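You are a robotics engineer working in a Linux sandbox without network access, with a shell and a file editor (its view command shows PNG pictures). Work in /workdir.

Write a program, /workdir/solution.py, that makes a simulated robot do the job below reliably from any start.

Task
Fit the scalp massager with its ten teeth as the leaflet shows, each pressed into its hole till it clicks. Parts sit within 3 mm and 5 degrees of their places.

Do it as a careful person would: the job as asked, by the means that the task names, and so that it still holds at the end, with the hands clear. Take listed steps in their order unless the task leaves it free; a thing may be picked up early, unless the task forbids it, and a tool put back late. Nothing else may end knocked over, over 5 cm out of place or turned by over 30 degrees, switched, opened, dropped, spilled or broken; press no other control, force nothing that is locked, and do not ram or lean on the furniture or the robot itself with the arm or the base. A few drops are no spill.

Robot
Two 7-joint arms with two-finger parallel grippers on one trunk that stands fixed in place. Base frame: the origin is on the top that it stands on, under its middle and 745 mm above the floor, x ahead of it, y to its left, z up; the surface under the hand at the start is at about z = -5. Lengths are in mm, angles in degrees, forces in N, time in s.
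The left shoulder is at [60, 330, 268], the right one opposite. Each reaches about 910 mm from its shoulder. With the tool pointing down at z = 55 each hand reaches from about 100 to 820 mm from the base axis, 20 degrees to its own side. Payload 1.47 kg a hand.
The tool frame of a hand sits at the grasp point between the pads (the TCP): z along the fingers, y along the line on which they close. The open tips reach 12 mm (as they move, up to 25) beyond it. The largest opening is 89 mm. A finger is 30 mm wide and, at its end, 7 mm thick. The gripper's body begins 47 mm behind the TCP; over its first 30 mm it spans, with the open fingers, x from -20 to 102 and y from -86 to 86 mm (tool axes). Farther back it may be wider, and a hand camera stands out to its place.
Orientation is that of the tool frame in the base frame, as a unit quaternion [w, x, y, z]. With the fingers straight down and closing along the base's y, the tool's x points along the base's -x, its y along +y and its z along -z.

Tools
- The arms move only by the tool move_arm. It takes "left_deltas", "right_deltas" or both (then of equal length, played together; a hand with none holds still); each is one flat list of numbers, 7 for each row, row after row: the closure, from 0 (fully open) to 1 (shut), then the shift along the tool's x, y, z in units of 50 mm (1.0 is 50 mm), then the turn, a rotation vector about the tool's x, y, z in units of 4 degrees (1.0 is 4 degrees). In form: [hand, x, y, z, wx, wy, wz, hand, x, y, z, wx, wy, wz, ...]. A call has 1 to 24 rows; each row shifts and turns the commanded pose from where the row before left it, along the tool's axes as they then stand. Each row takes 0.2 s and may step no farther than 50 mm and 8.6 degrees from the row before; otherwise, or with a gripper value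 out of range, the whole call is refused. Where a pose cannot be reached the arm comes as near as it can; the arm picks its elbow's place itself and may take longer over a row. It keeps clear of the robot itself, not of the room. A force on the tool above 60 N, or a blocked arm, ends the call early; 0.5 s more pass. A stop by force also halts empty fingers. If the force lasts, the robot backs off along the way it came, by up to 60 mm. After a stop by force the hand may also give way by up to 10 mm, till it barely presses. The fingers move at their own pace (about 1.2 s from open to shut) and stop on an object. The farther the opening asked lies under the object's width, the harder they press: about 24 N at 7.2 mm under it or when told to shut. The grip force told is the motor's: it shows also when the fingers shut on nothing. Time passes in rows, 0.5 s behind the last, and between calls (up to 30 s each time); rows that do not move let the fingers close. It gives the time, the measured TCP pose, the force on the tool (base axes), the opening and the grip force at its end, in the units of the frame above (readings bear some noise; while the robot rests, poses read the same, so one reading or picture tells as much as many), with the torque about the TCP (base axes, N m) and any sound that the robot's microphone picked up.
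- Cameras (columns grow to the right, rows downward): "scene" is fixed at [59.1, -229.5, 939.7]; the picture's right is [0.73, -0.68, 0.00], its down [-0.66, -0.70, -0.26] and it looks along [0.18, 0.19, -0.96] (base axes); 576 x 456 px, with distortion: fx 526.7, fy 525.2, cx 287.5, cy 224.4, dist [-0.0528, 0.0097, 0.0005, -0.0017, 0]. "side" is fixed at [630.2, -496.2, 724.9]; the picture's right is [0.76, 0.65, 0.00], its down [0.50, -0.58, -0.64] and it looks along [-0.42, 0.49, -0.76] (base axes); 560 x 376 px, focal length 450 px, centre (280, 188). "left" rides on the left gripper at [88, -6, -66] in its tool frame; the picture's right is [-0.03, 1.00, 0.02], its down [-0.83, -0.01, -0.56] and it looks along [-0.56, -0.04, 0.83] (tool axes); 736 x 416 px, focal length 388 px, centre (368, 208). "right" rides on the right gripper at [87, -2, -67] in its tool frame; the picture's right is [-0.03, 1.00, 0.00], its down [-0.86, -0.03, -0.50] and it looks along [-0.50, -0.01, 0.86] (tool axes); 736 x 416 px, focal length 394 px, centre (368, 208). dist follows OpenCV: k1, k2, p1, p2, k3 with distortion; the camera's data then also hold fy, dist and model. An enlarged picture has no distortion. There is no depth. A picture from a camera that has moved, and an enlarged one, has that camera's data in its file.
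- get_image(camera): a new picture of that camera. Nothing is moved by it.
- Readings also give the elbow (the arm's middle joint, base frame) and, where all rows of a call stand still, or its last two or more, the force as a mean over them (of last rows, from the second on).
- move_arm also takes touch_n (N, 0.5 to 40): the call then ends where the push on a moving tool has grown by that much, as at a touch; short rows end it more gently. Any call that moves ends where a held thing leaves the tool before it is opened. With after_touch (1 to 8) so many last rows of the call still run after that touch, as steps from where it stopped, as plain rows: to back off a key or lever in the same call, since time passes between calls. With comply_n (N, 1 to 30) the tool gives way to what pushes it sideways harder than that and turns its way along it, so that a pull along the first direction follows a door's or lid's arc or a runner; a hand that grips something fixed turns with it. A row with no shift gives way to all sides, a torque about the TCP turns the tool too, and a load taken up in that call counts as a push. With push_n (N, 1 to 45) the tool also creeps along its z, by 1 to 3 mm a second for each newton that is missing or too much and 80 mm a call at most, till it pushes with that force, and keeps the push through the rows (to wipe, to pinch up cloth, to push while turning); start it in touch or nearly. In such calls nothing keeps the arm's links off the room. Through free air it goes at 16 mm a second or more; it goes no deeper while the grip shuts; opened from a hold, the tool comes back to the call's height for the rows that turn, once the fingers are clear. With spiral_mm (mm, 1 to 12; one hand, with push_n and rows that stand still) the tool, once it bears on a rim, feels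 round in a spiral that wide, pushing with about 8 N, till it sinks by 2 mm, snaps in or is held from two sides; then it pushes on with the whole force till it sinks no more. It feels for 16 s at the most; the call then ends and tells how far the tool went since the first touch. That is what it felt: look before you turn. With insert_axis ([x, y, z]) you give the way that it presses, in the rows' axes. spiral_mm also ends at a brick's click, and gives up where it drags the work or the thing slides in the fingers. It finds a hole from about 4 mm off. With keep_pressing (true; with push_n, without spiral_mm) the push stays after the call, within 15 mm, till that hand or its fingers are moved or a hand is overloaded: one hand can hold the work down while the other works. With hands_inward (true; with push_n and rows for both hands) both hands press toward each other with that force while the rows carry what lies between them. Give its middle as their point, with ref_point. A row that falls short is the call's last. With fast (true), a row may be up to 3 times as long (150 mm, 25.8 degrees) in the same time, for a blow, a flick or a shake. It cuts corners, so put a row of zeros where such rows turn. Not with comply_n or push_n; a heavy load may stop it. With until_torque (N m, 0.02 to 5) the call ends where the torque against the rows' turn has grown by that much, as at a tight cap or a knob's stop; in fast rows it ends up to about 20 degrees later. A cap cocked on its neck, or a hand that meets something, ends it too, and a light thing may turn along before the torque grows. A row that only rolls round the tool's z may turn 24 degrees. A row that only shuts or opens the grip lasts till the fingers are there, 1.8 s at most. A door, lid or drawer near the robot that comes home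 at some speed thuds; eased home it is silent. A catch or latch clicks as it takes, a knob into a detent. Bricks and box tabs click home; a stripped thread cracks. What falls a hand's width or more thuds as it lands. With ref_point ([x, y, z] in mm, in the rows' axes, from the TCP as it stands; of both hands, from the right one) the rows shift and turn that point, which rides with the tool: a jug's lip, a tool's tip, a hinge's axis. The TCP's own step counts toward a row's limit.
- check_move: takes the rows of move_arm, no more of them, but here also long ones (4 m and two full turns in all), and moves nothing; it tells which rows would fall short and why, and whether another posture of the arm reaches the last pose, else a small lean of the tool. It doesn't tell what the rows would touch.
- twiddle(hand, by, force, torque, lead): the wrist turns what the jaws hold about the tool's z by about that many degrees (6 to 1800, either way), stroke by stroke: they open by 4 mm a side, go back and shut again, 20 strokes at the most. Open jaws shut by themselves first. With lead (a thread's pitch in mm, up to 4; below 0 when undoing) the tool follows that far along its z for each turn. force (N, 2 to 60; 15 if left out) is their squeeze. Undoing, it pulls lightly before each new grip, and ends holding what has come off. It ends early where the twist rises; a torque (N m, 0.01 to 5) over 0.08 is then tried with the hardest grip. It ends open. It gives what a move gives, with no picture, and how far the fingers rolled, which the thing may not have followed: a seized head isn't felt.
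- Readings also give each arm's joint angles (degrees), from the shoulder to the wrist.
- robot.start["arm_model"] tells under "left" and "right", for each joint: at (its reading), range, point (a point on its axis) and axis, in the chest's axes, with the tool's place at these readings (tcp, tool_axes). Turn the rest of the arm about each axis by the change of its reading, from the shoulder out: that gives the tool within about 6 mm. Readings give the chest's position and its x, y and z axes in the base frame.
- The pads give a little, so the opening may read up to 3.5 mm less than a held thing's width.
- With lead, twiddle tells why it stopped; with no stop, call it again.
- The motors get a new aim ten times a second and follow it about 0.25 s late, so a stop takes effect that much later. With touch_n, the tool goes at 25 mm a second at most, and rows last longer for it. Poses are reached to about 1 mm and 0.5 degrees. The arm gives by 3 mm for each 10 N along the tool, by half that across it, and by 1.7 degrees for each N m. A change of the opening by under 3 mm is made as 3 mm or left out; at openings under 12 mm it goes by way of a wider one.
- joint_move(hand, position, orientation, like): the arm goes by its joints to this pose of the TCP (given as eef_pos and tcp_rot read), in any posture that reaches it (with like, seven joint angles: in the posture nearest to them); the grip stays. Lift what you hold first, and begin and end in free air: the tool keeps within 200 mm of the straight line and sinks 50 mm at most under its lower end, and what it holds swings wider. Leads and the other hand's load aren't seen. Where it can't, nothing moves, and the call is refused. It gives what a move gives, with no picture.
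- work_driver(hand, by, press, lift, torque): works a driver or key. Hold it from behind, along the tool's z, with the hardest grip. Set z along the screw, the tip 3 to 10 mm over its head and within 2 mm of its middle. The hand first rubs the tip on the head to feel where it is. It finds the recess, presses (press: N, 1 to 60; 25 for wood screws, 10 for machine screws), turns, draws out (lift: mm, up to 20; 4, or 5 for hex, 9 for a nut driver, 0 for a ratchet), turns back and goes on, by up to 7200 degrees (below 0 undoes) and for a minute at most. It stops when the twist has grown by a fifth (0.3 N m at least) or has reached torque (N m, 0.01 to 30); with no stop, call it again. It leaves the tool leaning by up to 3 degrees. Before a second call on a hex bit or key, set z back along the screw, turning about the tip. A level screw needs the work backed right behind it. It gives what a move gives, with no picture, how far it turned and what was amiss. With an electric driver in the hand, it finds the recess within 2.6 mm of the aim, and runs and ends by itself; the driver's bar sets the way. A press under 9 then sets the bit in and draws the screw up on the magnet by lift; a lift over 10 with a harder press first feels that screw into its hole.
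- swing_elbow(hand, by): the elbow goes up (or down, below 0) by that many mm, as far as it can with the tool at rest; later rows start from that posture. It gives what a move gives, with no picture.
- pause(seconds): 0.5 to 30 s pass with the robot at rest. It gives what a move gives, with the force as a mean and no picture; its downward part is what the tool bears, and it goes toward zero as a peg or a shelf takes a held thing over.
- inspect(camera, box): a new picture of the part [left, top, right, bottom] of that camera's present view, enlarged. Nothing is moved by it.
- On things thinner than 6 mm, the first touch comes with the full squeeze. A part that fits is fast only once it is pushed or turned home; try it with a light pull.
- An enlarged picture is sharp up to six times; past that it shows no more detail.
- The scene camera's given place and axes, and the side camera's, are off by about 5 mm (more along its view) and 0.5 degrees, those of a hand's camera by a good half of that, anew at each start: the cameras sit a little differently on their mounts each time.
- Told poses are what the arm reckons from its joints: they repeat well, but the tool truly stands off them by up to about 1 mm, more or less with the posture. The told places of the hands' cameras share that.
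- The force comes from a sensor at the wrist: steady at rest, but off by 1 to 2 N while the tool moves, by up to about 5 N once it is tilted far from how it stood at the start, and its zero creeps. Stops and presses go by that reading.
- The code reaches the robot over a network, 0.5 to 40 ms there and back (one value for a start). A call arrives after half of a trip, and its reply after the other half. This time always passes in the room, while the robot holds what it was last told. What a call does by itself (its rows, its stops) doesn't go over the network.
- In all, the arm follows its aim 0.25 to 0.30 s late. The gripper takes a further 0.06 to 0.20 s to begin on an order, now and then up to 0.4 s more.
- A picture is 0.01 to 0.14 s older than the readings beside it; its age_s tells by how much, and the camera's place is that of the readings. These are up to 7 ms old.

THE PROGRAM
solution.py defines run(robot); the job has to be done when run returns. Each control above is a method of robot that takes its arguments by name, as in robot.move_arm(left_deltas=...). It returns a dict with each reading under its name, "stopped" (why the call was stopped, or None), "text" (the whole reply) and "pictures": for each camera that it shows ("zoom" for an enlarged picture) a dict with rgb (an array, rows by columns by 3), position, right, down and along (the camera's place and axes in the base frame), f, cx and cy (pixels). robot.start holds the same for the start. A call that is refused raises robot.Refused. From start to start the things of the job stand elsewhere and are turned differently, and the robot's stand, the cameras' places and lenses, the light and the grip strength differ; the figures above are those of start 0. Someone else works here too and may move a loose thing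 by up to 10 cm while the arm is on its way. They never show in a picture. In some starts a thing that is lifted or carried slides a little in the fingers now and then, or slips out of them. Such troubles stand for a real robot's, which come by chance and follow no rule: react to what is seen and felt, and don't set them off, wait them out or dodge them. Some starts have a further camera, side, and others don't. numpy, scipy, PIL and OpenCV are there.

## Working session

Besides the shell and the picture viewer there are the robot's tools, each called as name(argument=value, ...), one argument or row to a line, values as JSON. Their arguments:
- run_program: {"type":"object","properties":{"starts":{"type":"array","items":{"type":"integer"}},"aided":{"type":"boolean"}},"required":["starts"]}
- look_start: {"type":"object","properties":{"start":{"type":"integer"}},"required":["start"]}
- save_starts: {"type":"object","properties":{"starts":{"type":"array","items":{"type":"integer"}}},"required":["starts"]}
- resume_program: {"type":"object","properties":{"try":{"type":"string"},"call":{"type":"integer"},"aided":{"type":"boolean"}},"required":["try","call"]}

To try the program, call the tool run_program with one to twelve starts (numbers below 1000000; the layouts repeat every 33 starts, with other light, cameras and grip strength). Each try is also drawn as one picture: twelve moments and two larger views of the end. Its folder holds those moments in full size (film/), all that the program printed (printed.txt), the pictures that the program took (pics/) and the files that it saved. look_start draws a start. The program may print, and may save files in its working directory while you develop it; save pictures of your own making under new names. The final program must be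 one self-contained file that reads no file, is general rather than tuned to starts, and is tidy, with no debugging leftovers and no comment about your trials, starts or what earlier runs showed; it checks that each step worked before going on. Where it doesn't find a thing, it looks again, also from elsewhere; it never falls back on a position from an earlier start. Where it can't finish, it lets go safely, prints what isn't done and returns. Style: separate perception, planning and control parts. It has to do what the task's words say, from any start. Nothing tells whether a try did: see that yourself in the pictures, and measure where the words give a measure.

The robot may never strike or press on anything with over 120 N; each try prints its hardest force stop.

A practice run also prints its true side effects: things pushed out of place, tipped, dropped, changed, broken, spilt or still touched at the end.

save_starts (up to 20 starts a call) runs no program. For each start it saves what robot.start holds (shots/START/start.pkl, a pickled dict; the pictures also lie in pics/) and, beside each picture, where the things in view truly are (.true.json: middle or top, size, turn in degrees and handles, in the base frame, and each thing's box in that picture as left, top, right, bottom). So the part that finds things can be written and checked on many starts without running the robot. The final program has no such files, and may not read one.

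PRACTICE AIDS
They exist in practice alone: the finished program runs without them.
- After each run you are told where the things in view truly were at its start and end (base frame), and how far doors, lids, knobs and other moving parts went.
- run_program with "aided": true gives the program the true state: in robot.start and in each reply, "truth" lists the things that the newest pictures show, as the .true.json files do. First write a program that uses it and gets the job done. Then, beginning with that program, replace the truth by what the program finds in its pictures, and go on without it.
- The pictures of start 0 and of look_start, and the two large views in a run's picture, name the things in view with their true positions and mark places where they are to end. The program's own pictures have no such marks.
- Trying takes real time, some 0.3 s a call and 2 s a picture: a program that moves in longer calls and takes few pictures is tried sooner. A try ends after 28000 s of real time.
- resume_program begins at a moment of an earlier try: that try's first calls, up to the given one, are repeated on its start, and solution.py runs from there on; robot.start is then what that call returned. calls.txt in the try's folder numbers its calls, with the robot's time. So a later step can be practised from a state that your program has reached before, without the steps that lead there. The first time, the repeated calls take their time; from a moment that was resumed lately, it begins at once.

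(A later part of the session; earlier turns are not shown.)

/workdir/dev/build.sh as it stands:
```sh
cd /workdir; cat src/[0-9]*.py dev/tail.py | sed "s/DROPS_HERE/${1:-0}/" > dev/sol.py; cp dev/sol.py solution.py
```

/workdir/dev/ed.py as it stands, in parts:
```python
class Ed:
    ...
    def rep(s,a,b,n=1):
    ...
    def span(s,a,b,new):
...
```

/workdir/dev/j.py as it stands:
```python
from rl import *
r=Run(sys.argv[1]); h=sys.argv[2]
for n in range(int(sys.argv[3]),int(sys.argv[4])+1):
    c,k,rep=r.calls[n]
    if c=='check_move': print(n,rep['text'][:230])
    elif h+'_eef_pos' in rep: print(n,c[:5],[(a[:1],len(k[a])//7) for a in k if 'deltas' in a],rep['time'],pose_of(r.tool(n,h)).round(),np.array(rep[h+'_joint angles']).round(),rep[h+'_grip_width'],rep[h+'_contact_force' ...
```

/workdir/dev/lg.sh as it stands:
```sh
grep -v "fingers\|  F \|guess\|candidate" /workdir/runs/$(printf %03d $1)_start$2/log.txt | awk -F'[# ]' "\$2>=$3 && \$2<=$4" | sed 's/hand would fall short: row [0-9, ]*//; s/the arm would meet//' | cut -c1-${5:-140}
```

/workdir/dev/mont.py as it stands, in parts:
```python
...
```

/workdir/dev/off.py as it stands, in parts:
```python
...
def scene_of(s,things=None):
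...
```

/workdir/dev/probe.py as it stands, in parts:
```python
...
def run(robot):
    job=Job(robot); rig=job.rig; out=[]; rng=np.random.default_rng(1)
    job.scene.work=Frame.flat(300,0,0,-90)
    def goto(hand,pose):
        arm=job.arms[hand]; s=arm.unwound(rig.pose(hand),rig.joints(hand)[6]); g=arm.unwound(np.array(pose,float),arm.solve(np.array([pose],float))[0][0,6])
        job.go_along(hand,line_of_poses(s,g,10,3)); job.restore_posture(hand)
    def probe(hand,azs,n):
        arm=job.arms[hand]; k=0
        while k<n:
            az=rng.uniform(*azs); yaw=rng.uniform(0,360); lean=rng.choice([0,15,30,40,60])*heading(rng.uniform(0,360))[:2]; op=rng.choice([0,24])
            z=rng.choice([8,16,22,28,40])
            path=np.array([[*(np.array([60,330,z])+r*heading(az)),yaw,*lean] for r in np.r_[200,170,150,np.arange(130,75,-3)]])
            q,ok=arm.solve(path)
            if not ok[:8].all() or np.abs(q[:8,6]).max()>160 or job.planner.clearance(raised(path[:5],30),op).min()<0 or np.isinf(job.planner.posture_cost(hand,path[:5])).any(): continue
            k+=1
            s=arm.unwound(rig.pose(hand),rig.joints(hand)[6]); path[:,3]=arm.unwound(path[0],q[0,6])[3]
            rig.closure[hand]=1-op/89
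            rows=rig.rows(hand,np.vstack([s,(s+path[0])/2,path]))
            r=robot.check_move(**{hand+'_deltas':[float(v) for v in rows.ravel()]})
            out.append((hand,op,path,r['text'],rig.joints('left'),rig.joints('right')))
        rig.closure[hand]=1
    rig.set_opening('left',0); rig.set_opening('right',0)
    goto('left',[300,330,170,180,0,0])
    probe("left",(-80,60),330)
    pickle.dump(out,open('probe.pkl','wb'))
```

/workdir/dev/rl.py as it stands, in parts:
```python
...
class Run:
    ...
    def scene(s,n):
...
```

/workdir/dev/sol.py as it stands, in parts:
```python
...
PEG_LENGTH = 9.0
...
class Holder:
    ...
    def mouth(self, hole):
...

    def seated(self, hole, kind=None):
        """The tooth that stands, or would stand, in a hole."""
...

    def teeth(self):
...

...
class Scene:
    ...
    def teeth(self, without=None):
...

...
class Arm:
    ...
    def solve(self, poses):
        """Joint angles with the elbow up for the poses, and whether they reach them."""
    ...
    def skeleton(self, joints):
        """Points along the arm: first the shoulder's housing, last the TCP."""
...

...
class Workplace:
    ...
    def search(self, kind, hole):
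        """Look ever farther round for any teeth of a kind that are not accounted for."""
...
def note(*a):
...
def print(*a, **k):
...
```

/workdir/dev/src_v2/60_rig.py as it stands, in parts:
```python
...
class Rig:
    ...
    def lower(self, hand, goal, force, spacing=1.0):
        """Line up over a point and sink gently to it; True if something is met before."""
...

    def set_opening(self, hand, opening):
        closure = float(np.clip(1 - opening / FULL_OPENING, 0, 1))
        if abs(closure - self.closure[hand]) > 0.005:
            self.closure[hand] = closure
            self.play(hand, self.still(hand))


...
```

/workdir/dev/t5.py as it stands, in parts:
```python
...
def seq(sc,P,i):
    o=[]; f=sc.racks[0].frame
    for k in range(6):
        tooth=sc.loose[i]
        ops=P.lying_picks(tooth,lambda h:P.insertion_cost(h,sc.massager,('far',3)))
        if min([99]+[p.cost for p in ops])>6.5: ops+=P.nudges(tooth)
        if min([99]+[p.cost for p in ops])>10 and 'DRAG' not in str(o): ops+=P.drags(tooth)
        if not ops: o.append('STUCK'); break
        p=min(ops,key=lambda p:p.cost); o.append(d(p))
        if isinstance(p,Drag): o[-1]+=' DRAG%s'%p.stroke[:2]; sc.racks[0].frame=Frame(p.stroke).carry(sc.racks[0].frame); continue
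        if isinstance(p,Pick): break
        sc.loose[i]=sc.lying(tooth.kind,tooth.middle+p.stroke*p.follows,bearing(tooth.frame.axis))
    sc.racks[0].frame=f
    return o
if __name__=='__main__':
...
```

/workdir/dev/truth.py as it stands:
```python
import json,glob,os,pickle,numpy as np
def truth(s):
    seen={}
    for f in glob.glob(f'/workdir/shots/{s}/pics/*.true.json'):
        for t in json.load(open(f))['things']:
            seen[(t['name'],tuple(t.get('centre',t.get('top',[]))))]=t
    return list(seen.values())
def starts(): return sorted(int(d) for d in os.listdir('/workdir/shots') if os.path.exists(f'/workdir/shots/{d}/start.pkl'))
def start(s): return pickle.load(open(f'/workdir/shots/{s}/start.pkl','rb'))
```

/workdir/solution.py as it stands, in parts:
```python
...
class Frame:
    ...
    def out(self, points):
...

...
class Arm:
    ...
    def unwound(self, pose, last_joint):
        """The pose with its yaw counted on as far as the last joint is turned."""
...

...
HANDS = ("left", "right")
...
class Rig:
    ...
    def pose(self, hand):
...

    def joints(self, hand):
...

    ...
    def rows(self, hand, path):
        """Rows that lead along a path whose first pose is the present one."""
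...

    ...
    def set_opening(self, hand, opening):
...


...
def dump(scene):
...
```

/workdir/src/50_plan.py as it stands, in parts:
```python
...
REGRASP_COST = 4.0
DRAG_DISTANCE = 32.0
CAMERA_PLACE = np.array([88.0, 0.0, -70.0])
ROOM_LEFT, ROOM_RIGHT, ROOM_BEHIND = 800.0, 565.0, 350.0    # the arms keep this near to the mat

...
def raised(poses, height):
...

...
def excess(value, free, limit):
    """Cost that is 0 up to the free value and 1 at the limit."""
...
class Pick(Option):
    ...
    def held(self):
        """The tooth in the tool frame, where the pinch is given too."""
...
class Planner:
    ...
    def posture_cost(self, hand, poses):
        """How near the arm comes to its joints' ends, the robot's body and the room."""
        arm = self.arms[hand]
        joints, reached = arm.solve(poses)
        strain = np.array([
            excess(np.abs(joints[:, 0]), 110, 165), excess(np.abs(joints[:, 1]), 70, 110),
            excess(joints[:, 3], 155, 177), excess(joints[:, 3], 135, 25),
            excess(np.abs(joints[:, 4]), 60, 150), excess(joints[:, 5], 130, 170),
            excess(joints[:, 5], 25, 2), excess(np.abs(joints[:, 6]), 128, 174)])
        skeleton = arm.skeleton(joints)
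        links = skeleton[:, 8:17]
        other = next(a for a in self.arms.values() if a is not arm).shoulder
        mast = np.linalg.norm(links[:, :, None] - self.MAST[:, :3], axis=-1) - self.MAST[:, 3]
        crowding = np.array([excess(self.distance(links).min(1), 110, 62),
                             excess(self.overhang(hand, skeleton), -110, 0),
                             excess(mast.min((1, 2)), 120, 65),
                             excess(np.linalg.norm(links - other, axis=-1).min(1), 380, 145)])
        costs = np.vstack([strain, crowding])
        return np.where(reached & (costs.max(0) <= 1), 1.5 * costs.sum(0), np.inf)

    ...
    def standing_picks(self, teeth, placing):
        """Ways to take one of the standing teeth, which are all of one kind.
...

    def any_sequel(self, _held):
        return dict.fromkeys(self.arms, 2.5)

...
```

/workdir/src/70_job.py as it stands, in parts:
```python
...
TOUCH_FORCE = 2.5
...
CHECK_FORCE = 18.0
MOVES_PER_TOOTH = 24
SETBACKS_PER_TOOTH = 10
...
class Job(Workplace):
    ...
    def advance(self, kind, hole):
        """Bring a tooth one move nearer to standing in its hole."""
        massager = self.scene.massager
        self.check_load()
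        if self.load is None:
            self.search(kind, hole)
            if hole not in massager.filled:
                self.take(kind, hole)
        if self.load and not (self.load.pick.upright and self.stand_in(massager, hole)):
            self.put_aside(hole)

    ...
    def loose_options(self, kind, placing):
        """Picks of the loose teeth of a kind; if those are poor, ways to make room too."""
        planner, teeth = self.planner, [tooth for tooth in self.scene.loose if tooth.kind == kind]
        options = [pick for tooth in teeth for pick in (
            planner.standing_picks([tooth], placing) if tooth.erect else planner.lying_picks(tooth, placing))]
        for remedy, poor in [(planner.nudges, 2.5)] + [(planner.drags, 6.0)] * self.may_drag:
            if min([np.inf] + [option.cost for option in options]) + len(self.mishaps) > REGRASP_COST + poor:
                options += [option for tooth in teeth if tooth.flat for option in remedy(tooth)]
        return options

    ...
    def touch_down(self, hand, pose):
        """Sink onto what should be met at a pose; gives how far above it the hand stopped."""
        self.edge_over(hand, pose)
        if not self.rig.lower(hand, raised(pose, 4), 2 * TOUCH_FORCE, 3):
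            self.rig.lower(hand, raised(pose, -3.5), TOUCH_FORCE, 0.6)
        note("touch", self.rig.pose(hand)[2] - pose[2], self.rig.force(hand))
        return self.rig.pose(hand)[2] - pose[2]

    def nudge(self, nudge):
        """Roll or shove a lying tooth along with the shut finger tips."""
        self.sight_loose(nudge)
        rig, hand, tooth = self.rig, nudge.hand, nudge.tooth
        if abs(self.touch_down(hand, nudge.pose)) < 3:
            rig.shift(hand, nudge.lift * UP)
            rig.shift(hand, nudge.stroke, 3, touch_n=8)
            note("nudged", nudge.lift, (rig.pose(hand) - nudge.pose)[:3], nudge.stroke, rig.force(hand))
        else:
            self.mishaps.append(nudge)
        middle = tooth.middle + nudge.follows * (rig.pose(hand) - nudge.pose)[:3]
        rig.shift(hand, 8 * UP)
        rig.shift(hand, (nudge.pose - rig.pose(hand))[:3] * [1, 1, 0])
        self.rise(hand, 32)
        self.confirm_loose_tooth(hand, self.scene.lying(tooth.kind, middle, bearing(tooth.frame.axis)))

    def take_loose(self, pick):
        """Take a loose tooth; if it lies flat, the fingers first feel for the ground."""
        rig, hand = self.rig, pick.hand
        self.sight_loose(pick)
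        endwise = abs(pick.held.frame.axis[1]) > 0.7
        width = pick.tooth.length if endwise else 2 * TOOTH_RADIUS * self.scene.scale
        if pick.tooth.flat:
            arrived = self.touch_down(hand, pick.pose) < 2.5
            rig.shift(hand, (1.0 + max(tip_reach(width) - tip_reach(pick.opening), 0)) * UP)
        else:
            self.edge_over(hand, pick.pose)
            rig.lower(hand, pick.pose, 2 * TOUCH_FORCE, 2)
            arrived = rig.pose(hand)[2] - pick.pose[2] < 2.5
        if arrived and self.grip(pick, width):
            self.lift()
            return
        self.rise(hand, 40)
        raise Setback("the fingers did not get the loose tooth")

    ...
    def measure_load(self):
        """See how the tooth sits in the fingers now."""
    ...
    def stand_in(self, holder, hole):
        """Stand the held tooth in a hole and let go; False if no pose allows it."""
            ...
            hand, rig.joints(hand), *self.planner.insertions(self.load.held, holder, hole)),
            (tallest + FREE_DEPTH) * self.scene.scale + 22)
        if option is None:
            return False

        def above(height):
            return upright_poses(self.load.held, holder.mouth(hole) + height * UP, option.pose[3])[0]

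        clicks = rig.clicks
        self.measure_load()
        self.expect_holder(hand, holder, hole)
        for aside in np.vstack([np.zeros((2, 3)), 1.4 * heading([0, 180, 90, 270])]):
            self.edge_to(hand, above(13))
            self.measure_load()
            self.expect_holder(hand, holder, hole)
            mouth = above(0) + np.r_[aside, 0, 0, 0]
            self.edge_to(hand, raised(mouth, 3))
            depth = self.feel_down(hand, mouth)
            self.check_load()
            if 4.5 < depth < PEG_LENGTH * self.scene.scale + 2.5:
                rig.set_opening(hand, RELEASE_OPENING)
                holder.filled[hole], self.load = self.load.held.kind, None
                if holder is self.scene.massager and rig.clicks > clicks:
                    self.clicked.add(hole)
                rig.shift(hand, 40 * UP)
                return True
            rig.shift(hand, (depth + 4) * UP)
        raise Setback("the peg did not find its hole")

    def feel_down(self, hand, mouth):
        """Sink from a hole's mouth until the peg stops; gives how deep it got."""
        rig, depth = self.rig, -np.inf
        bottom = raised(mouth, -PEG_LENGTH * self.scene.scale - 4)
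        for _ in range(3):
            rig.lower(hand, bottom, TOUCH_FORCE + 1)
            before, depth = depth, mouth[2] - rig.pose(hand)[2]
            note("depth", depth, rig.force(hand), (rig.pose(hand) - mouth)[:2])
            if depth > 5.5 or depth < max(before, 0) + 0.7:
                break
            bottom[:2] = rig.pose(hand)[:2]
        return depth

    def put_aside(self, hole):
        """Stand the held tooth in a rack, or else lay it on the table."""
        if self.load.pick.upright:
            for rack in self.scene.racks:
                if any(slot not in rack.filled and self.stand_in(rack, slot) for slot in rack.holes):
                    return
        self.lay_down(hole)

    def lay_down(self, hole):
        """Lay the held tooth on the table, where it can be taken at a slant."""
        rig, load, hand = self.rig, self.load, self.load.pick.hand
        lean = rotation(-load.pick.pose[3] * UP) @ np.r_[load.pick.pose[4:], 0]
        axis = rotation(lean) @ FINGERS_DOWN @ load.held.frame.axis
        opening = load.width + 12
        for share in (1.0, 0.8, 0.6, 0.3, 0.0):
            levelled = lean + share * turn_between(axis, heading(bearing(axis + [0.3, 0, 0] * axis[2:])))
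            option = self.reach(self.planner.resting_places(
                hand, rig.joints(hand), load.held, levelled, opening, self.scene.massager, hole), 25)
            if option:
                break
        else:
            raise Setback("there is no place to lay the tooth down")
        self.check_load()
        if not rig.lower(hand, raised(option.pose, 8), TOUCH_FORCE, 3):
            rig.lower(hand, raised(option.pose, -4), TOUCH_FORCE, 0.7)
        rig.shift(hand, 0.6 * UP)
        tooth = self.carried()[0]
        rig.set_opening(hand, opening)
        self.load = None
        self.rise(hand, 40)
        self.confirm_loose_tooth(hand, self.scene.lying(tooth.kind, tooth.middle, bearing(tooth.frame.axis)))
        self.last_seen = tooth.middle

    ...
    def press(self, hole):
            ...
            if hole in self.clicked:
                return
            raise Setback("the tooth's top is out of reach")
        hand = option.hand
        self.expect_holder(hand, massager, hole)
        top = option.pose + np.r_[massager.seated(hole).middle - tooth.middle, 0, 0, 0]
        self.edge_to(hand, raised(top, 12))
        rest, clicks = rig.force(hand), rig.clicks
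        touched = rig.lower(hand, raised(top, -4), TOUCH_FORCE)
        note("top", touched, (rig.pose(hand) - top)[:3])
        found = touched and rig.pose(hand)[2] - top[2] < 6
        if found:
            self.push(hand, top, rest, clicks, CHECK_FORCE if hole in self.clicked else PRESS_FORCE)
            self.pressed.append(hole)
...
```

```bash
cd /workdir && sh dev/lg.sh 21 50 160 176 | head -16; cd dev; python j.py 21_16 right 35 43;  python j.py 21_16 left 43 43; python j.py 21_19 left 79 79;  python j.py 21_19 right 79 82; python - <<'E'
from rl import *
for r,n,h in (('21_4',156,'left'),('21_19',124,'left'),('21_21',50,'left'),('21_21',94,'right'),('18_11',59,'left')):
    R=Run(r)
    for k in (n-2,n-1,n):
        c=R.calls[k]; print(r,k,len(c[1][h+'_deltas'])//7,c[1].get('touch_n'),c[2][h+'_eef_pos'],c[2][h+'_contact_force'],(c[2]['stopped'] or '')[:40])
    T=[t for c in R.calls[:n] for t in c[2].get('truth') or [] if 'short' in t['name']]; print(T[-1]['foot_top_z'],[l for l in open(R.d+'/log.txt') if 'measured' in l][0][:50],T[-1]['size'])
E
```

```text
#165 sight 2 [263.8 302.9 12.1] [-0.194 0.029 -0.53] [0.894 0.791] 160
#168 grip 9.2 9.7 [0.2 -0.3 0.4] [0.316 -0.031 -0.44]
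#169 dragged [31.9 6.2 0] [0.1 -0.2 0.4]
#172 sight 2 [294.4 308.7 12.5] [-1.2 -0.386 0.377] [0.727 0.587] 153
#172 option Nudge left 12.8 [158.1 343.1 27.0 -37.2 -31.9 24.2] 0  
#174   check left (row 12:  the robot's body; short by 32.0 mm and 0.0 degrees; no clear posture reaches the last p
#175   check left (row 12:  the robot's body; short by 31.0 mm and 0.0 degrees; no clear posture reaches the last p
#176   check left (row 13:  the robot's body; short by 31.0 mm and 0.0 degrees; no clear posture reaches the last p
#176 stuck 
#176 !! At hole 3 of the near row: no short tooth is in reach.
#176 option Nudge left 12.8 [158.1 343.1 27.0 -37.2 -31.9 24.2] 0  
35 every row is in reach
36 move_ [('r', 10)] 65.5 [ 169.  336.   58. -167.   -5.   20.] [76. 65. -3. 44. 20. 81. 56.] 24.1 [-0.1, 0.2, 0.2] 
38 move_ [('r', 5)] 67.7 [ 162.  336.   25. -167.   -5.   20.] [76. 67. -2. 47. 20. 77. 56.] 24.1 [-0.3, 0.2, -0.1] 
39 move_ [('r', 2)] 68.7 [ 162.  336.   24. -167.   -5.   20.] [76. 67. -2. 47. 20. 77. 56.] 24.1 [-0.1, 0.0, -0.1] 
40 move_ [('r', 14)] 71.9 [ 162.  336.   19. -167.   -5.   20.] [76. 67. -2. 46. 20. 77. 56.] 24.1 [-0.1, -0.1, 0.5] stopped in row 14 (r
41 move_ [('r', 1)] 72.7 [ 162.  336.   20. -167.   -5.   20.] [76. 67. -2. 46. 20. 77. 56.] 24.1 [0.1, 0.0, 0.0] 
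42 move_ [('r', 1)] 74.0 [ 162.  336.   20. -167.   -5.   19.] [76. 67. -2. 46. 20. 77. 56.] 9.7 [0.2, 0.2, 0.0] 
43 move_ [('r', 5)] 75.6 [ 166.  336.   45. -167.   -5.   19.] [76. 66. -2. 45. 20. 80. 56.] 9.7 [0.1, 0.0, -0.2] 
43 move_ [('r', 5)] 75.6 [483. 255. 350. 110.  -0.  -0.] [  9. -10.   0. 107.   0.  82. -60.] 88.9 [0.0, 0.1, 0.1] 
79 move_ [('r', 19)] 105.3 [-156.  702.  240.   60.   -0.    0.] [-112.   -8.   -8.  124.   -2.   64.  121.] 16.5 [0.1, -0.1, 0.3] 
79 move_ [('r', 19)] 105.3 [201. 331.  57. -99.  20.  -3.] [76. 40.  2. 96. -0. 24. -3.] 0.0 [0.3, 0.1, 0.0] 
80 move_ [('r', 1)] 106.7 [201. 331.  57. -99.  20.  -3.] [76. 40.  2. 96. -0. 24. -3.] 16.7 [0.4, 0.1, -0.1] 
82 move_ [('r', 3)] 107.5 [201. 331.  57. -99.  20.  -3.] [76. 40.  2. 96. -0. 24. -3.] 16.7 [0.4, 0.3, 0.0] 
21_4 154 3 8.0 [216.3, 392.6, 44.4] [0.3, 0.3, -0.4] 
21_4 155 8 5.0 [216.4, 393.4, 24.5] [0.1, 0.0, -0.3] 
21_4 156 13 2.5 [216.3, 393.5, 24.0] [0.2, 0.2, 0.1] stopped in row 3 (left hand): the force 
[3.0, 41.0] #11 measured [210.3 129.3 11.9] -86.3 0.984 [0.747 [10.0, 10.0, 38.0]
21_19 122 3 8.0 [202.3, 340.0, 45.3] [0.2, -0.1, 0.1] 
21_19 123 8 5.0 [201.6, 339.8, 25.1] [0.0, 0.2, 0.1] 
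21_19 124 13 2.5 [202.2, 340.1, 25.1] [-0.1, 0.2, 0.6] stopped in row 3 (left hand): the force 
[-9.0, 1.0] #9 measured [280.0 106.5 10.4] -91.9 0.94 [0.645 0 [10.0, 10.0, 37.0]
21_21 48 3 8.0 [339.2, 260.8, 43.6] [0.1, -0.3, 0.3] 
21_21 49 8 5.0 [339.5, 260.8, 24.3] [0.1, 0.0, 0.0] 
21_21 50 14 2.5 [339.5, 260.7, 22.5] [-0.2, 0.2, 0.6] stopped in row 5 (left hand): the force 
[-3.0, 8.0] #14 measured [232.0 99.7 14.4] -111.4 0.996 [0.636 [10.0, 10.0, 38.0]
21_21 92 3 8.0 [127.3, 105.4, 45.7] [-0.9, -0.1, 0.2] 
21_21 93 8 5.0 [126.8, 106.2, 25.1] [-1.1, -0.1, 0.2] 
21_21 94 13 2.5 [127.6, 105.1, 23.7] [-1.0, -1.0, 2.3] stopped in row 5 (right hand): the force
[-3.0, 8.0] #14 measured [232.0 99.7 14.4] -111.4 0.996 [0.636 [10.0, 10.0, 38.0]
18_11 57 3 8.0 [210.0, 103.2, 43.7] [0.2, -0.3, -0.1] 
18_11 58 8 5.0 [210.2, 103.4, 26.0] [-0.3, 0.0, 3.7] 
18_11 59 16 2.5 [210.2, 103.3, 26.0] [-0.1, -0.6, 0.6] stopped in row 3 (left hand): the force 
[-8.0, 3.0] #9 measured [307.3 -122.6 14.0] -95.0 1.05 [0.521  [11.0, 11.0, 41.0]
```

```bash
cd /workdir/dev && python - <<'E'
s=open('probe.py').read()
s=s[:s.index('    def probe')]+'''    rig.set_opening('left',0); rig.set_opening('right',0)
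    for hand,sg in (('right',1),('left',-1)):
        goto(HANDS[hand=='left'],[-100,700*sg,300,280*sg,0,0])
        for y in (-60,0,60,120,180,250,330):
            goto(hand,[300,y*sg,170,180+40*sg,0,0])
            for z in (20,60,150,250):
              for lean in (0,20):
                path=np.array([[x,y*sg,z,180+40*sg,0,lean] for x in np.linspace(250,30,23)])
                s=job.arms[hand].unwound(rig.pose(hand),rig.joints(hand)[6])
                r=robot.check_move(**{hand+'_deltas':[float(v) for v in rig.rows(hand,np.vstack([s,path])).ravel()]})
                out.append((hand,0,path,r['text'],rig.joints('left'),rig.joints('right')))
    pickle.dump(out,open('probe.pkl','wb'))
'''
open('probe2.py','w').write(s)
E
cd /workdir && cat src/[0-9]*.py dev/probe2.py > solution.py
```

```text
(no output)
```

run_program(
  starts=[0],
  aided=true,
)

```text
start 0: the program crashed; ended at 50 s after 86 calls; force stops 0; side effects: none; picture: runs/022_start0/film.png
truly, at the start (base frame, mm): long wooden tooth middle [328.0, -315.0, 33.0], turned 98.0 degrees; medium wooden tooth middle [231.0, -302.0, 29.0], turned -104.0 degrees; short wooden tooth middle [192.0, 67.0, 0.0], turned 173.0 degrees; medium wooden tooth middle [317.0, 120.0, 29.0], turned -27.0 degrees; long wooden tooth middle [268.0, 116.0, 33.0], turned -114.0 degrees; long wooden tooth middle [298.0, -352.0, 33.0], turned 164.0 degrees; medium wooden tooth middle [296.0, 78.0, 29.0], turned 138.0 degrees; short wooden tooth middle [373.0, 80.0, 0.0], turned -172.0 degrees; medium wooden tooth middle [280.0, -308.0, 29.0], turned -13.0 degrees; long wooden tooth middle [250.0, -345.0, 33.0], turned -121.0 degrees; leaflet middle [541.0, -190.0, 121.0], turned -99.0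 degrees; tooth rack middle [270.0, 96.0, 4.0], turned -85.0 degrees; wooden massager back middle [311.0, -116.0, 7.0], turned -91.0 degrees; tooth rack middle [277.0, -328.0, 4.0], turned -98.0 degrees; green rubber mat middle [311.0, -117.0, -3.0], turned -91.0 degrees; muslin middle [270.0, 385.0, 16.0], its own corners [[353.0, 337.0, -5.0], [319.0, 447.0, -4.0], [216.0, 433.0, -5.0], [246.0, 257.0, -5.0]], 21% lying open
truly, at the end (base frame, mm): long wooden tooth middle [328.0, -315.0, 33.0], turned 98.0 degrees; medium wooden tooth middle [231.0, -302.0, 29.0], turned -104.0 degrees; short wooden tooth middle [192.0, 67.0, 0.0], turned 173.0 degrees; medium wooden tooth middle [317.0, 120.0, 29.0], turned -27.0 degrees; long wooden tooth middle [268.0, 116.0, 33.0], turned -114.0 degrees; long wooden tooth middle [298.0, -352.0, 33.0], turned 164.0 degrees; medium wooden tooth middle [296.0, 78.0, 29.0], turned 138.0 degrees; short wooden tooth middle [373.0, 80.0, 0.0], turned -172.0 degrees; medium wooden tooth middle [280.0, -308.0, 29.0], turned -13.0 degrees; long wooden tooth middle [250.0, -345.0, 33.0], turned -121.0 degrees; tooth rack middle [277.0, -328.0, 4.0], turned -98.0 degrees; wooden massager back middle [311.0, -116.0, 7.0], turned -91.0 degrees; green rubber mat middle [311.0, -117.0, -3.0], turned -91.0 degrees; orange rice basket middle [61.0, 525.0, 16.0], turned -85.0 degrees; small steel beaker middle [141.0, 495.0, 20.0], turned -39.0 degrees; tooth rack middle [270.0, 96.0, 4.0], turned -85.0 degrees
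Traceback (most recent call last):
  File "solution.py", line 2619, in run
    goto(HANDS[hand=='left'],[-100,700*sg,300,280*sg,0,0])
    ~~~~^^^^^^^^^^^^^^^^^^^^^^^^^^^^^^^^^^^^^^^^^^^^^^^^^^
  File "solution.py", line 2616, in goto
    job.go_along(hand,line_of_poses(s,g,10,3)); job.restore_posture(hand)
    ~~~~~~~~~~~~^^^^^^^^^^^^^^^^^^^^^^^^^^^^^^
  File "solution.py", line 1929, in go_along
    rig.follow(hand, path[:count])
    ~~~~~~~~~~^^^^^^^^^^^^^^^^^^^^
  File "solution.py", line 1794, in follow
    raise Setback(f"the {hand} arm fell short of its goal")
<run_path>.Setback: the right arm fell short of its goal
```

```bash
cd /workdir && sh dev/build.sh && cd dev && cat > t21.py <<'E'
from off import *
import re
sc,P,st=scene_of(0); np.set_printoptions(precision=0)
for hand,op,path,text,ql,qr in pickle.load(open('../runs/022_start0/probe.pkl','rb')):
    m=re.search(r'\(row (\d+): ([^;]*);.*?; (.{3})',text)
    if path[0,2] not in (20,150) or (hand=='left' and path[0,2]!=20) or (path[0,5]>0)!=(abs(path[0,1])>200): continue
    k=max(int(m[1])-1,0) if m else 22
    q=P.arms[hand].solve(path[k:k+1])[0]; sk=P.arms[hand].skeleton(q)[0]
    d=(cdist(sk,P.MAST[:,:3])-P.MAST[:,3]).min(1)
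    print(hand[0],path[k,[0,1,2,5]],m and m[2][-10:],m and m[3],q[0,[0,1,3]],'elbow',sk[8],'wrist',sk[12],d.argmin(),d.min().round())
E
python t21.py
```

```text
Traceback (most recent call last):
  File "/workdir/dev/t21.py", line 4, in <module>
    for hand,op,path,text,ql,qr in pickle.load(open('../runs/022_start0/probe.pkl','rb')):
                                               ~~~~^^^^^^^^^^^^^^^^^^^^^^^^^^^^^^^^^^^^^
FileNotFoundError: [Errno 2] No such file or directory: '../runs/022_start0/probe.pkl'
```

```bash
cd /workdir/dev && python - <<'E'
s=open('probe2.py').read()
s=s.replace("    pickle.dump(out","        pickle.dump(out")+"        goto(hand,[400,0,200,180,0,0]); goto(hand,[420,-450*sg,250,180-20*sg,0,0])\n"
s=s.replace("[-100,700*sg,300,280*sg,0,0]","[-100,700,300,280,0,0] if sg>0 else [150,-650,300,105,0,0]")
open('probe2.py','w').write(s)
E
cd /workdir && cat src/[0-9]*.py dev/probe2.py > solution.py
```

```text
(no output)
```

run_program(
  starts=[0],
  aided=true,
)

```text
start 0: the program crashed; ended at 64 s after 97 calls; force stops 0; side effects: none; picture: runs/023_start0/film.png
truly, at the start (base frame, mm): long wooden tooth middle [328.0, -315.0, 33.0], turned 98.0 degrees; medium wooden tooth middle [231.0, -302.0, 29.0], turned -104.0 degrees; short wooden tooth middle [192.0, 67.0, 0.0], turned 173.0 degrees; medium wooden tooth middle [317.0, 120.0, 29.0], turned -27.0 degrees; long wooden tooth middle [268.0, 116.0, 33.0], turned -114.0 degrees; long wooden tooth middle [298.0, -352.0, 33.0], turned 164.0 degrees; medium wooden tooth middle [296.0, 78.0, 29.0], turned 138.0 degrees; short wooden tooth middle [373.0, 80.0, 0.0], turned -172.0 degrees; medium wooden tooth middle [280.0, -308.0, 29.0], turned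 -13.0 degrees; long wooden tooth middle [250.0, -345.0, 33.0], turned -121.0 degrees; leaflet middle [541.0, -190.0, 121.0], turned -99.0 degrees; tooth rack middle [270.0, 96.0, 4.0], turned -85.0 degrees; wooden massager back middle [311.0, -116.0, 7.0], turned -91.0 degrees; tooth rack middle [277.0, -328.0, 4.0], turned -98.0 degrees; green rubber mat middle [311.0, -117.0, -3.0], turned -91.0 degrees; muslin middle [270.0, 385.0, 16.0], its own corners [[353.0, 337.0, -5.0], [319.0, 447.0, -4.0], [216.0, 433.0, -5.0], [246.0, 257.0, -5.0]], 21% lying open
truly, at the end (base frame, mm): long wooden tooth middle [328.0, -315.0, 33.0], turned 98.0 degrees; medium wooden tooth middle [231.0, -302.0, 29.0], turned -104.0 degrees; short wooden tooth middle [192.0, 67.0, 0.0], turned 173.0 degrees; medium wooden tooth middle [317.0, 120.0, 29.0], turned -27.0 degrees; long wooden tooth middle [268.0, 116.0, 33.0], turned -114.0 degrees; long wooden tooth middle [298.0, -352.0, 33.0], turned 164.0 degrees; medium wooden tooth middle [296.0, 78.0, 29.0], turned 138.0 degrees; short wooden tooth middle [373.0, 80.0, 0.0], turned -172.0 degrees; medium wooden tooth middle [280.0, -308.0, 29.0], turned -13.0 degrees; long wooden tooth middle [250.0, -345.0, 33.0], turned -121.0 degrees; orange rice basket middle [61.0, 525.0, 16.0], turned -85.0 degrees; muslin middle [270.0, 385.0, 16.0], its own corners [[353.0, 337.0, -5.0], [319.0, 447.0, -4.0], [216.0, 433.0, -5.0], [246.0, 257.0, -5.0]], 21% lying open; teal soaking cup middle [161.0, 652.0, 17.0], turned -70.0 degrees
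Traceback (most recent call last):
  File "solution.py", line 2621, in run
    goto(hand,[300,y*sg,170,180+40*sg,0,0])
    ~~~~^^^^^^^^^^^^^^^^^^^^^^^^^^^^^^^^^^^
  File "solution.py", line 2616, in goto
    job.go_along(hand,line_of_poses(s,g,10,3)); job.restore_posture(hand)
    ~~~~~~~~~~~~^^^^^^^^^^^^^^^^^^^^^^^^^^^^^^
  File "solution.py", line 1929, in go_along
    rig.follow(hand, path[:count])
    ~~~~~~~~~~^^^^^^^^^^^^^^^^^^^^
  File "solution.py", line 1794, in follow
    raise Setback(f"the {hand} arm fell short of its goal")
<run_path>.Setback: the left arm fell short of its goal
```

```bash
cd /workdir && sh dev/build.sh && cd dev && sed -i s/022_/023_/ t21.py && python t21.py
```

```text
r [ 50. -60.  20.   0.] bot's body no  [ 92.  -8. 169.] elbow [  60. -320.  566.] wrist [  53. -136.  267.] 19 26.0
r [ 30. -60. 150.   0.] None None [ 96. -35. 162.] elbow [  74. -455.  538.] wrist [  38. -135.  397.] 20 28.0
r [70.  0. 20.  0.] bot's body no  [ 88.   2. 158.] elbow [  62. -270.  559.] wrist [ 68. -76. 267.] 17 5.0
r [ 30.   0. 150.   0.] None None [ 95. -21. 151.] elbow [  65. -385.  561.] wrist [ 37. -76. 397.] 20 -15.0
r [50. 60. 20.  0.] bot's body no  [ 92.  10. 146.] elbow [  57. -227.  547.] wrist [ 52. -16. 267.] 19 26.0
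r [ 30.  60. 150.   0.] None None [ 94.  -9. 140.] elbow [  60. -323.  566.] wrist [ 36. -16. 397.] 20 28.0
r [ 30. 120.  20.   0.] None None [ 94.  18. 133.] elbow [  51. -188.  530.] wrist [ 35.  44. 267.] 11 43.0
r [ 30. 120. 150.   0.] None None [ 94.   2. 128.] elbow [  56. -267.  559.] wrist [ 35.  44. 397.] 12 59.0
r [ 30. 180.  20.   0.] None None [ 93.  27. 119.] elbow [  50. -152.  506.] wrist [ 34. 104. 267.] 11 52.0
r [ 30. 180. 150.   0.] None None [ 93.  13. 115.] elbow [  53. -215.  542.] wrist [ 34. 104. 397.] 11 57.0
r [140. 250.  20.  20.] bot's body no  [76. 41. 94.] elbow [ 117. -104.  453.] wrist [188. 185. 265.] 9 148.0
r [140. 250. 150.  20.]  other arm no  [75. 30. 90.] elbow [ 109. -144.  495.] wrist [195. 181. 393.] 9 158.0
r [150. 330.  20.  20.] bot's body no  [76. 58. 64.] elbow [126. -61. 378.] wrist [205. 261. 263.] 8 145.0
r [190. 330. 150.  20.]  other arm no  [72. 54. 50.] elbow [142. -75. 399.] wrist [248. 259. 391.] 8 166.0
```

```bash
cd /workdir/dev && python - <<'E'
from ed import Ed
with Ed('50_plan.py') as e:
    e.rep('''        other = next(a for a in self.arms.values() if a is not arm).shoulder
''','''        other = np.linalg.norm(links - next(a for a in self.arms.values() if a is not arm).shoulder, axis=-1)
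''')
    e.rep('''excess(np.linalg.norm(links - other, axis=-1).min(1), 380, 145)])''','''excess(other.min(1), 380, 150), excess(other.min(1), 190, 162)])''')
    e.rep('''    def any_sequel(self''','''    def clearings(self, tooth):
        """Ways to take away the racked tooth that stands nearest to a lying one."""
        standing = [(np.linalg.norm(other.middle - tooth.middle), other)
                    for rack in self.scene.racks for other in rack.teeth()]
        for distance, other in sorted(standing, key=lambda entry: entry[0]):
            picks = self.standing_picks([other], self.any_sequel) if distance < ELBOW_ROOM else []
            if picks:
                least = min(pick.cost for pick in picks)
                return [replace(pick, cost=pick.cost - least + 3 * REGRASP_COST) for pick in picks]
        return []

    def any_sequel(self''')
    e.rep('''DRAG_DISTANCE = 32.0
''','''DRAG_DISTANCE = 32.0
ELBOW_ROOM = 110.0      # a standing tooth nearer than this may hinder taking a lying one
''')
with Ed('60_rig.py') as e:
    e.rep('''    def set_opening(self''','''    def feel_down(self, hand, goal, expected, force, spacing=1.0):
        """Like lower, but a touch above the expected height counts only if it repeats."""
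        for attempt in range(4):
            before = self.pose(hand)
            if not self.lower(hand, goal, force, spacing):
                return False
            *place, height = self.pose(hand)[:3]
            note("felt", height - expected, self.force(hand))
            if height < expected or (attempt > 0 and height > before[2] - 0.7):
                break
            goal, force = np.r_[place, goal[2]], max(force, 4.0)
        return True

    def set_opening(self''')
with Ed('70_job.py') as e:
    e.rep('''        if not self.rig.lower(hand, raised(pose, 4), 2 * TOUCH_FORCE, 3):
            self.rig.lower(hand, raised(pose, -3.5), TOUCH_FORCE, 0.6)
''','''        self.rig.lower(hand, raised(pose, 4), 2 * TOUCH_FORCE, 3)
        self.rig.feel_down(hand, raised(pose, -4.5), pose[2] + 1, TOUCH_FORCE, 0.6)
''')
    e.rep('abs(self.touch_down(hand, nudge.pose)) < 3:','abs(self.touch_down(hand, nudge.pose)) < HEIGHT_DOUBT:')
    e.rep('self.touch_down(hand, pick.pose) < 2.5','self.touch_down(hand, pick.pose) < HEIGHT_DOUBT')
    e.rep('rig.pose(hand)[2] - pick.pose[2] < 2.5','rig.pose(hand)[2] - pick.pose[2] < HEIGHT_DOUBT')
    e.rep('MOVES_PER_TOOTH =','HEIGHT_DOUBT = 3.8\nMOVES_PER_TOOTH =')
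    e.rep('''            depth = self.feel_down(hand, mouth)
''','''            rig.feel_down(hand, raised(mouth, -peg - 4), mouth[2] - 5.5, TOUCH_FORCE + 1)
            depth = mouth[2] - rig.pose(hand)[2]
            note("depth", depth, (rig.pose(hand) - mouth)[:2])
''')
    e.rep('4.5 < depth < PEG_LENGTH * self.scene.scale + 2.5','4.5 < depth < peg + 2.5')
    e.rep('''        clicks = rig.clicks
        self.measure_load()''','''        clicks, peg = rig.clicks, PEG_LENGTH * self.scene.scale
        self.measure_load()''')
    e.span('    def feel_down(self','    def lay_down','''    def put_aside(self, hole):
        """Stand the held tooth in a rack, away from loose teeth, or else lay it on the table."""
        slots = [(rack, slot) for rack in self.scene.racks for slot in rack.holes if slot not in rack.filled
                 and all(np.linalg.norm(tooth.middle - rack.mouth(slot)) > ELBOW_ROOM for tooth in self.scene.loose)]
        if not (self.load.pick.upright and any(self.stand_in(*slot) for slot in slots)):
            self.lay_down(hole)

''')
    e.rep('''        if not rig.lower(hand, raised(option.pose, 8), TOUCH_FORCE, 3):
            rig.lower(hand, raised(option.pose, -4), TOUCH_FORCE, 0.7)
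''','''        rig.lower(hand, raised(option.pose, 8), TOUCH_FORCE + 1, 3)
        rig.feel_down(hand, raised(option.pose, -4), option.pose[2] + 2, TOUCH_FORCE, 0.7)
''')
    e.rep('touched = rig.lower(hand, raised(top, -4), TOUCH_FORCE)','touched = rig.feel_down(hand, raised(top, -4), top[2] + 5, TOUCH_FORCE)')
    e.rep('''        if self.load and not (self.load.pick.upright and self.stand_in(massager, hole)):
''','''        load = self.load
        if load and not (load.held.kind == kind and load.pick.upright and self.stand_in(massager, hole)):
''')
    e.rep('''        for remedy, poor in [(planner.nudges, 2.5)] + [(planner.drags, 6.0)] * self.may_drag:
''','''        for remedy, poor in [(planner.nudges, 2.5), *[(planner.drags, 6.0)] * self.may_drag, (planner.clearings, 8.0)]:
''')
s=open('t5.py').read()
s=s.replace("        if not ops: o.app","        if min([99]+[p.cost for p in ops])>12: ops+=P.clearings(tooth)\n        if not ops: o.app")
s=s.replace("        if isinstance(p,Pick): break","""        if p.tooth is not tooth:
            o[-1]='CLEAR'; r=sc.racks[0]; del r.filled[min(r.filled,key=lambda h:np.linalg.norm(r.seated(h).middle-p.tooth.middle))]; continue
        if isinstance(p,Pick): break""").replace("f=sc.racks[0].frame\n","f=sc.racks[0].frame; fl=dict(sc.racks[0].filled)\n").replace("    sc.racks[0].frame=f\n","    sc.racks[0].frame=f; sc.racks[0].filled=fl\n")
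open('t5.py','w').write(s)
E
sh build.sh; cd /workdir/dev; time (echo 17 50 83 116 16 49 18 19 25 43 23| OMP_NUM_THREADS=1 OPENBLAS_NUM_THREADS=1 timeout 560 xargs -P 2 -n 1 python t5.py 2>&1 | sort -n | cut -c1-260)
```

```text
16 [166. 337.] ['l9.9 roll20 > l6.8 mv24', 'l9.7 roll20 > l6.9 mv24'] 15s
17 [154. 347.] ['l9.6 mv24', 'CLEAR > CLEAR > CLEAR > r12.3 UP24 DRAG[ 19.6 -25.3] > l8.5 mv24'] 35s
18 [192. 303.] ['CLEAR > l11.8 roll6 > l9.9 roll8 > l7.3 mv24', 'CLEAR > CLEAR > CLEAR > CLEAR > l12.6 roll6 > l10.4 roll8'] 45s
18 [241. 413.] ['l9.3 roll15 > l7.0 mv51', 'l9.6 roll20 > l6.9 mv51'] 52s
23 [119. 233.] ['r8.9 UP24 DRAG[31.8  3.8] > l7.3 mv24', 'r8.7 UP24 DRAG[31.8  3.8] > l7.0 mv24'] 36s
25 [180. 269.] ['CLEAR > l11.7 roll6 > l9.9 roll8 > r7.4 mv24', 'CLEAR > l11.2 roll6 > l9.5 roll8 > r7.0 mv24'] 41s
43 [ 90. 209.] ['CLEAR > CLEAR > l12.2 roll6 > l11.4 roll11 > r8.4 mv24', 'CLEAR > CLEAR > l12.7 shove58 > r5.1 UP24'] 46s
49 [166. 337.] ['l9.9 UP24 DRAG[-26.   18.7] > l6.9 mv24', 'l9.9 UP24 DRAG[-26.   18.7] > l6.8 mv24'] 20s
50 [147. 344.] ['CLEAR > CLEAR > CLEAR > r15.4 UP24 DRAG[ 19.6 -25.3] > l14.0 roll4 > l12.2 roll8', 'CLEAR > CLEAR > CLEAR > r15.3 UP24 DRAG[ 19.6 -25.3] > l11.3 roll8 > l8.8 roll16'] 85s
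83 [150. 342.] ['CLEAR > CLEAR > CLEAR > r15.7 UP24 DRAG[ 19.6 -25.3] > l13.6 roll8 > l9.0 mv24', 'CLEAR > CLEAR > CLEAR > r15.7 UP24 DRAG[ 19.6 -25.3] > l10.8 roll11 > l8.2 mv24'] 79s
116 [153. 341.] ['CLEAR > CLEAR > CLEAR > r16.1 UP24 DRAG[ 19.6 -25.3] > l12.7 roll11 > l8.9 mv24', 'CLEAR > CLEAR > CLEAR > r16.0 UP24 DRAG[ 19.6 -25.3] > l8.9 roll16 > l4.1 UP24'] 68s
real	5m18.251s
user	9m49.126s
sys	0m8.462s
```

```bash
cd /workdir; wc -l src/*.py; ls; ls dev | head -100; cat dev/build.sh
```

```text
    30 src/00_head.py
   117 src/05_geometry.py
   196 src/10_models.py
   190 src/20_view.py
   162 src/30_find.py
   199 src/40_measure.py
   105 src/45_stray.py
   674 src/50_plan.py
   193 src/60_rig.py
   756 src/70_job.py
  2622 total
dev
pics
runs
shots
solution.py
src
start0
a.txt
b.txt
base.py
build.sh
cache
ed.py
fing.py
heldcases.py
j.py
lf.py
lg.sh
m.png
m2.png
mont.py
moves.pkl
off.py
probe.py
probe2.py
rackcases.py
rl.py
show.py
shp.py
sm.py
sol.py
src_v1
src_v2
t1.py
t10.py
t11.py
t12.py
t13.py
t14.py
t15.py
t16.py
t17.py
t18.py
t19.py
t2.py
t20.py
t21.py
t3.py
t4.py
t5.py
t6.py
t7.py
t8.py
t9.py
t_coarse.py
tail.py
truth.py
cd /workdir; cat src/[0-9]*.py dev/tail.py | sed "s/DROPS_HERE/${1:-0}/" > dev/sol.py; cp dev/sol.py solution.py
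```

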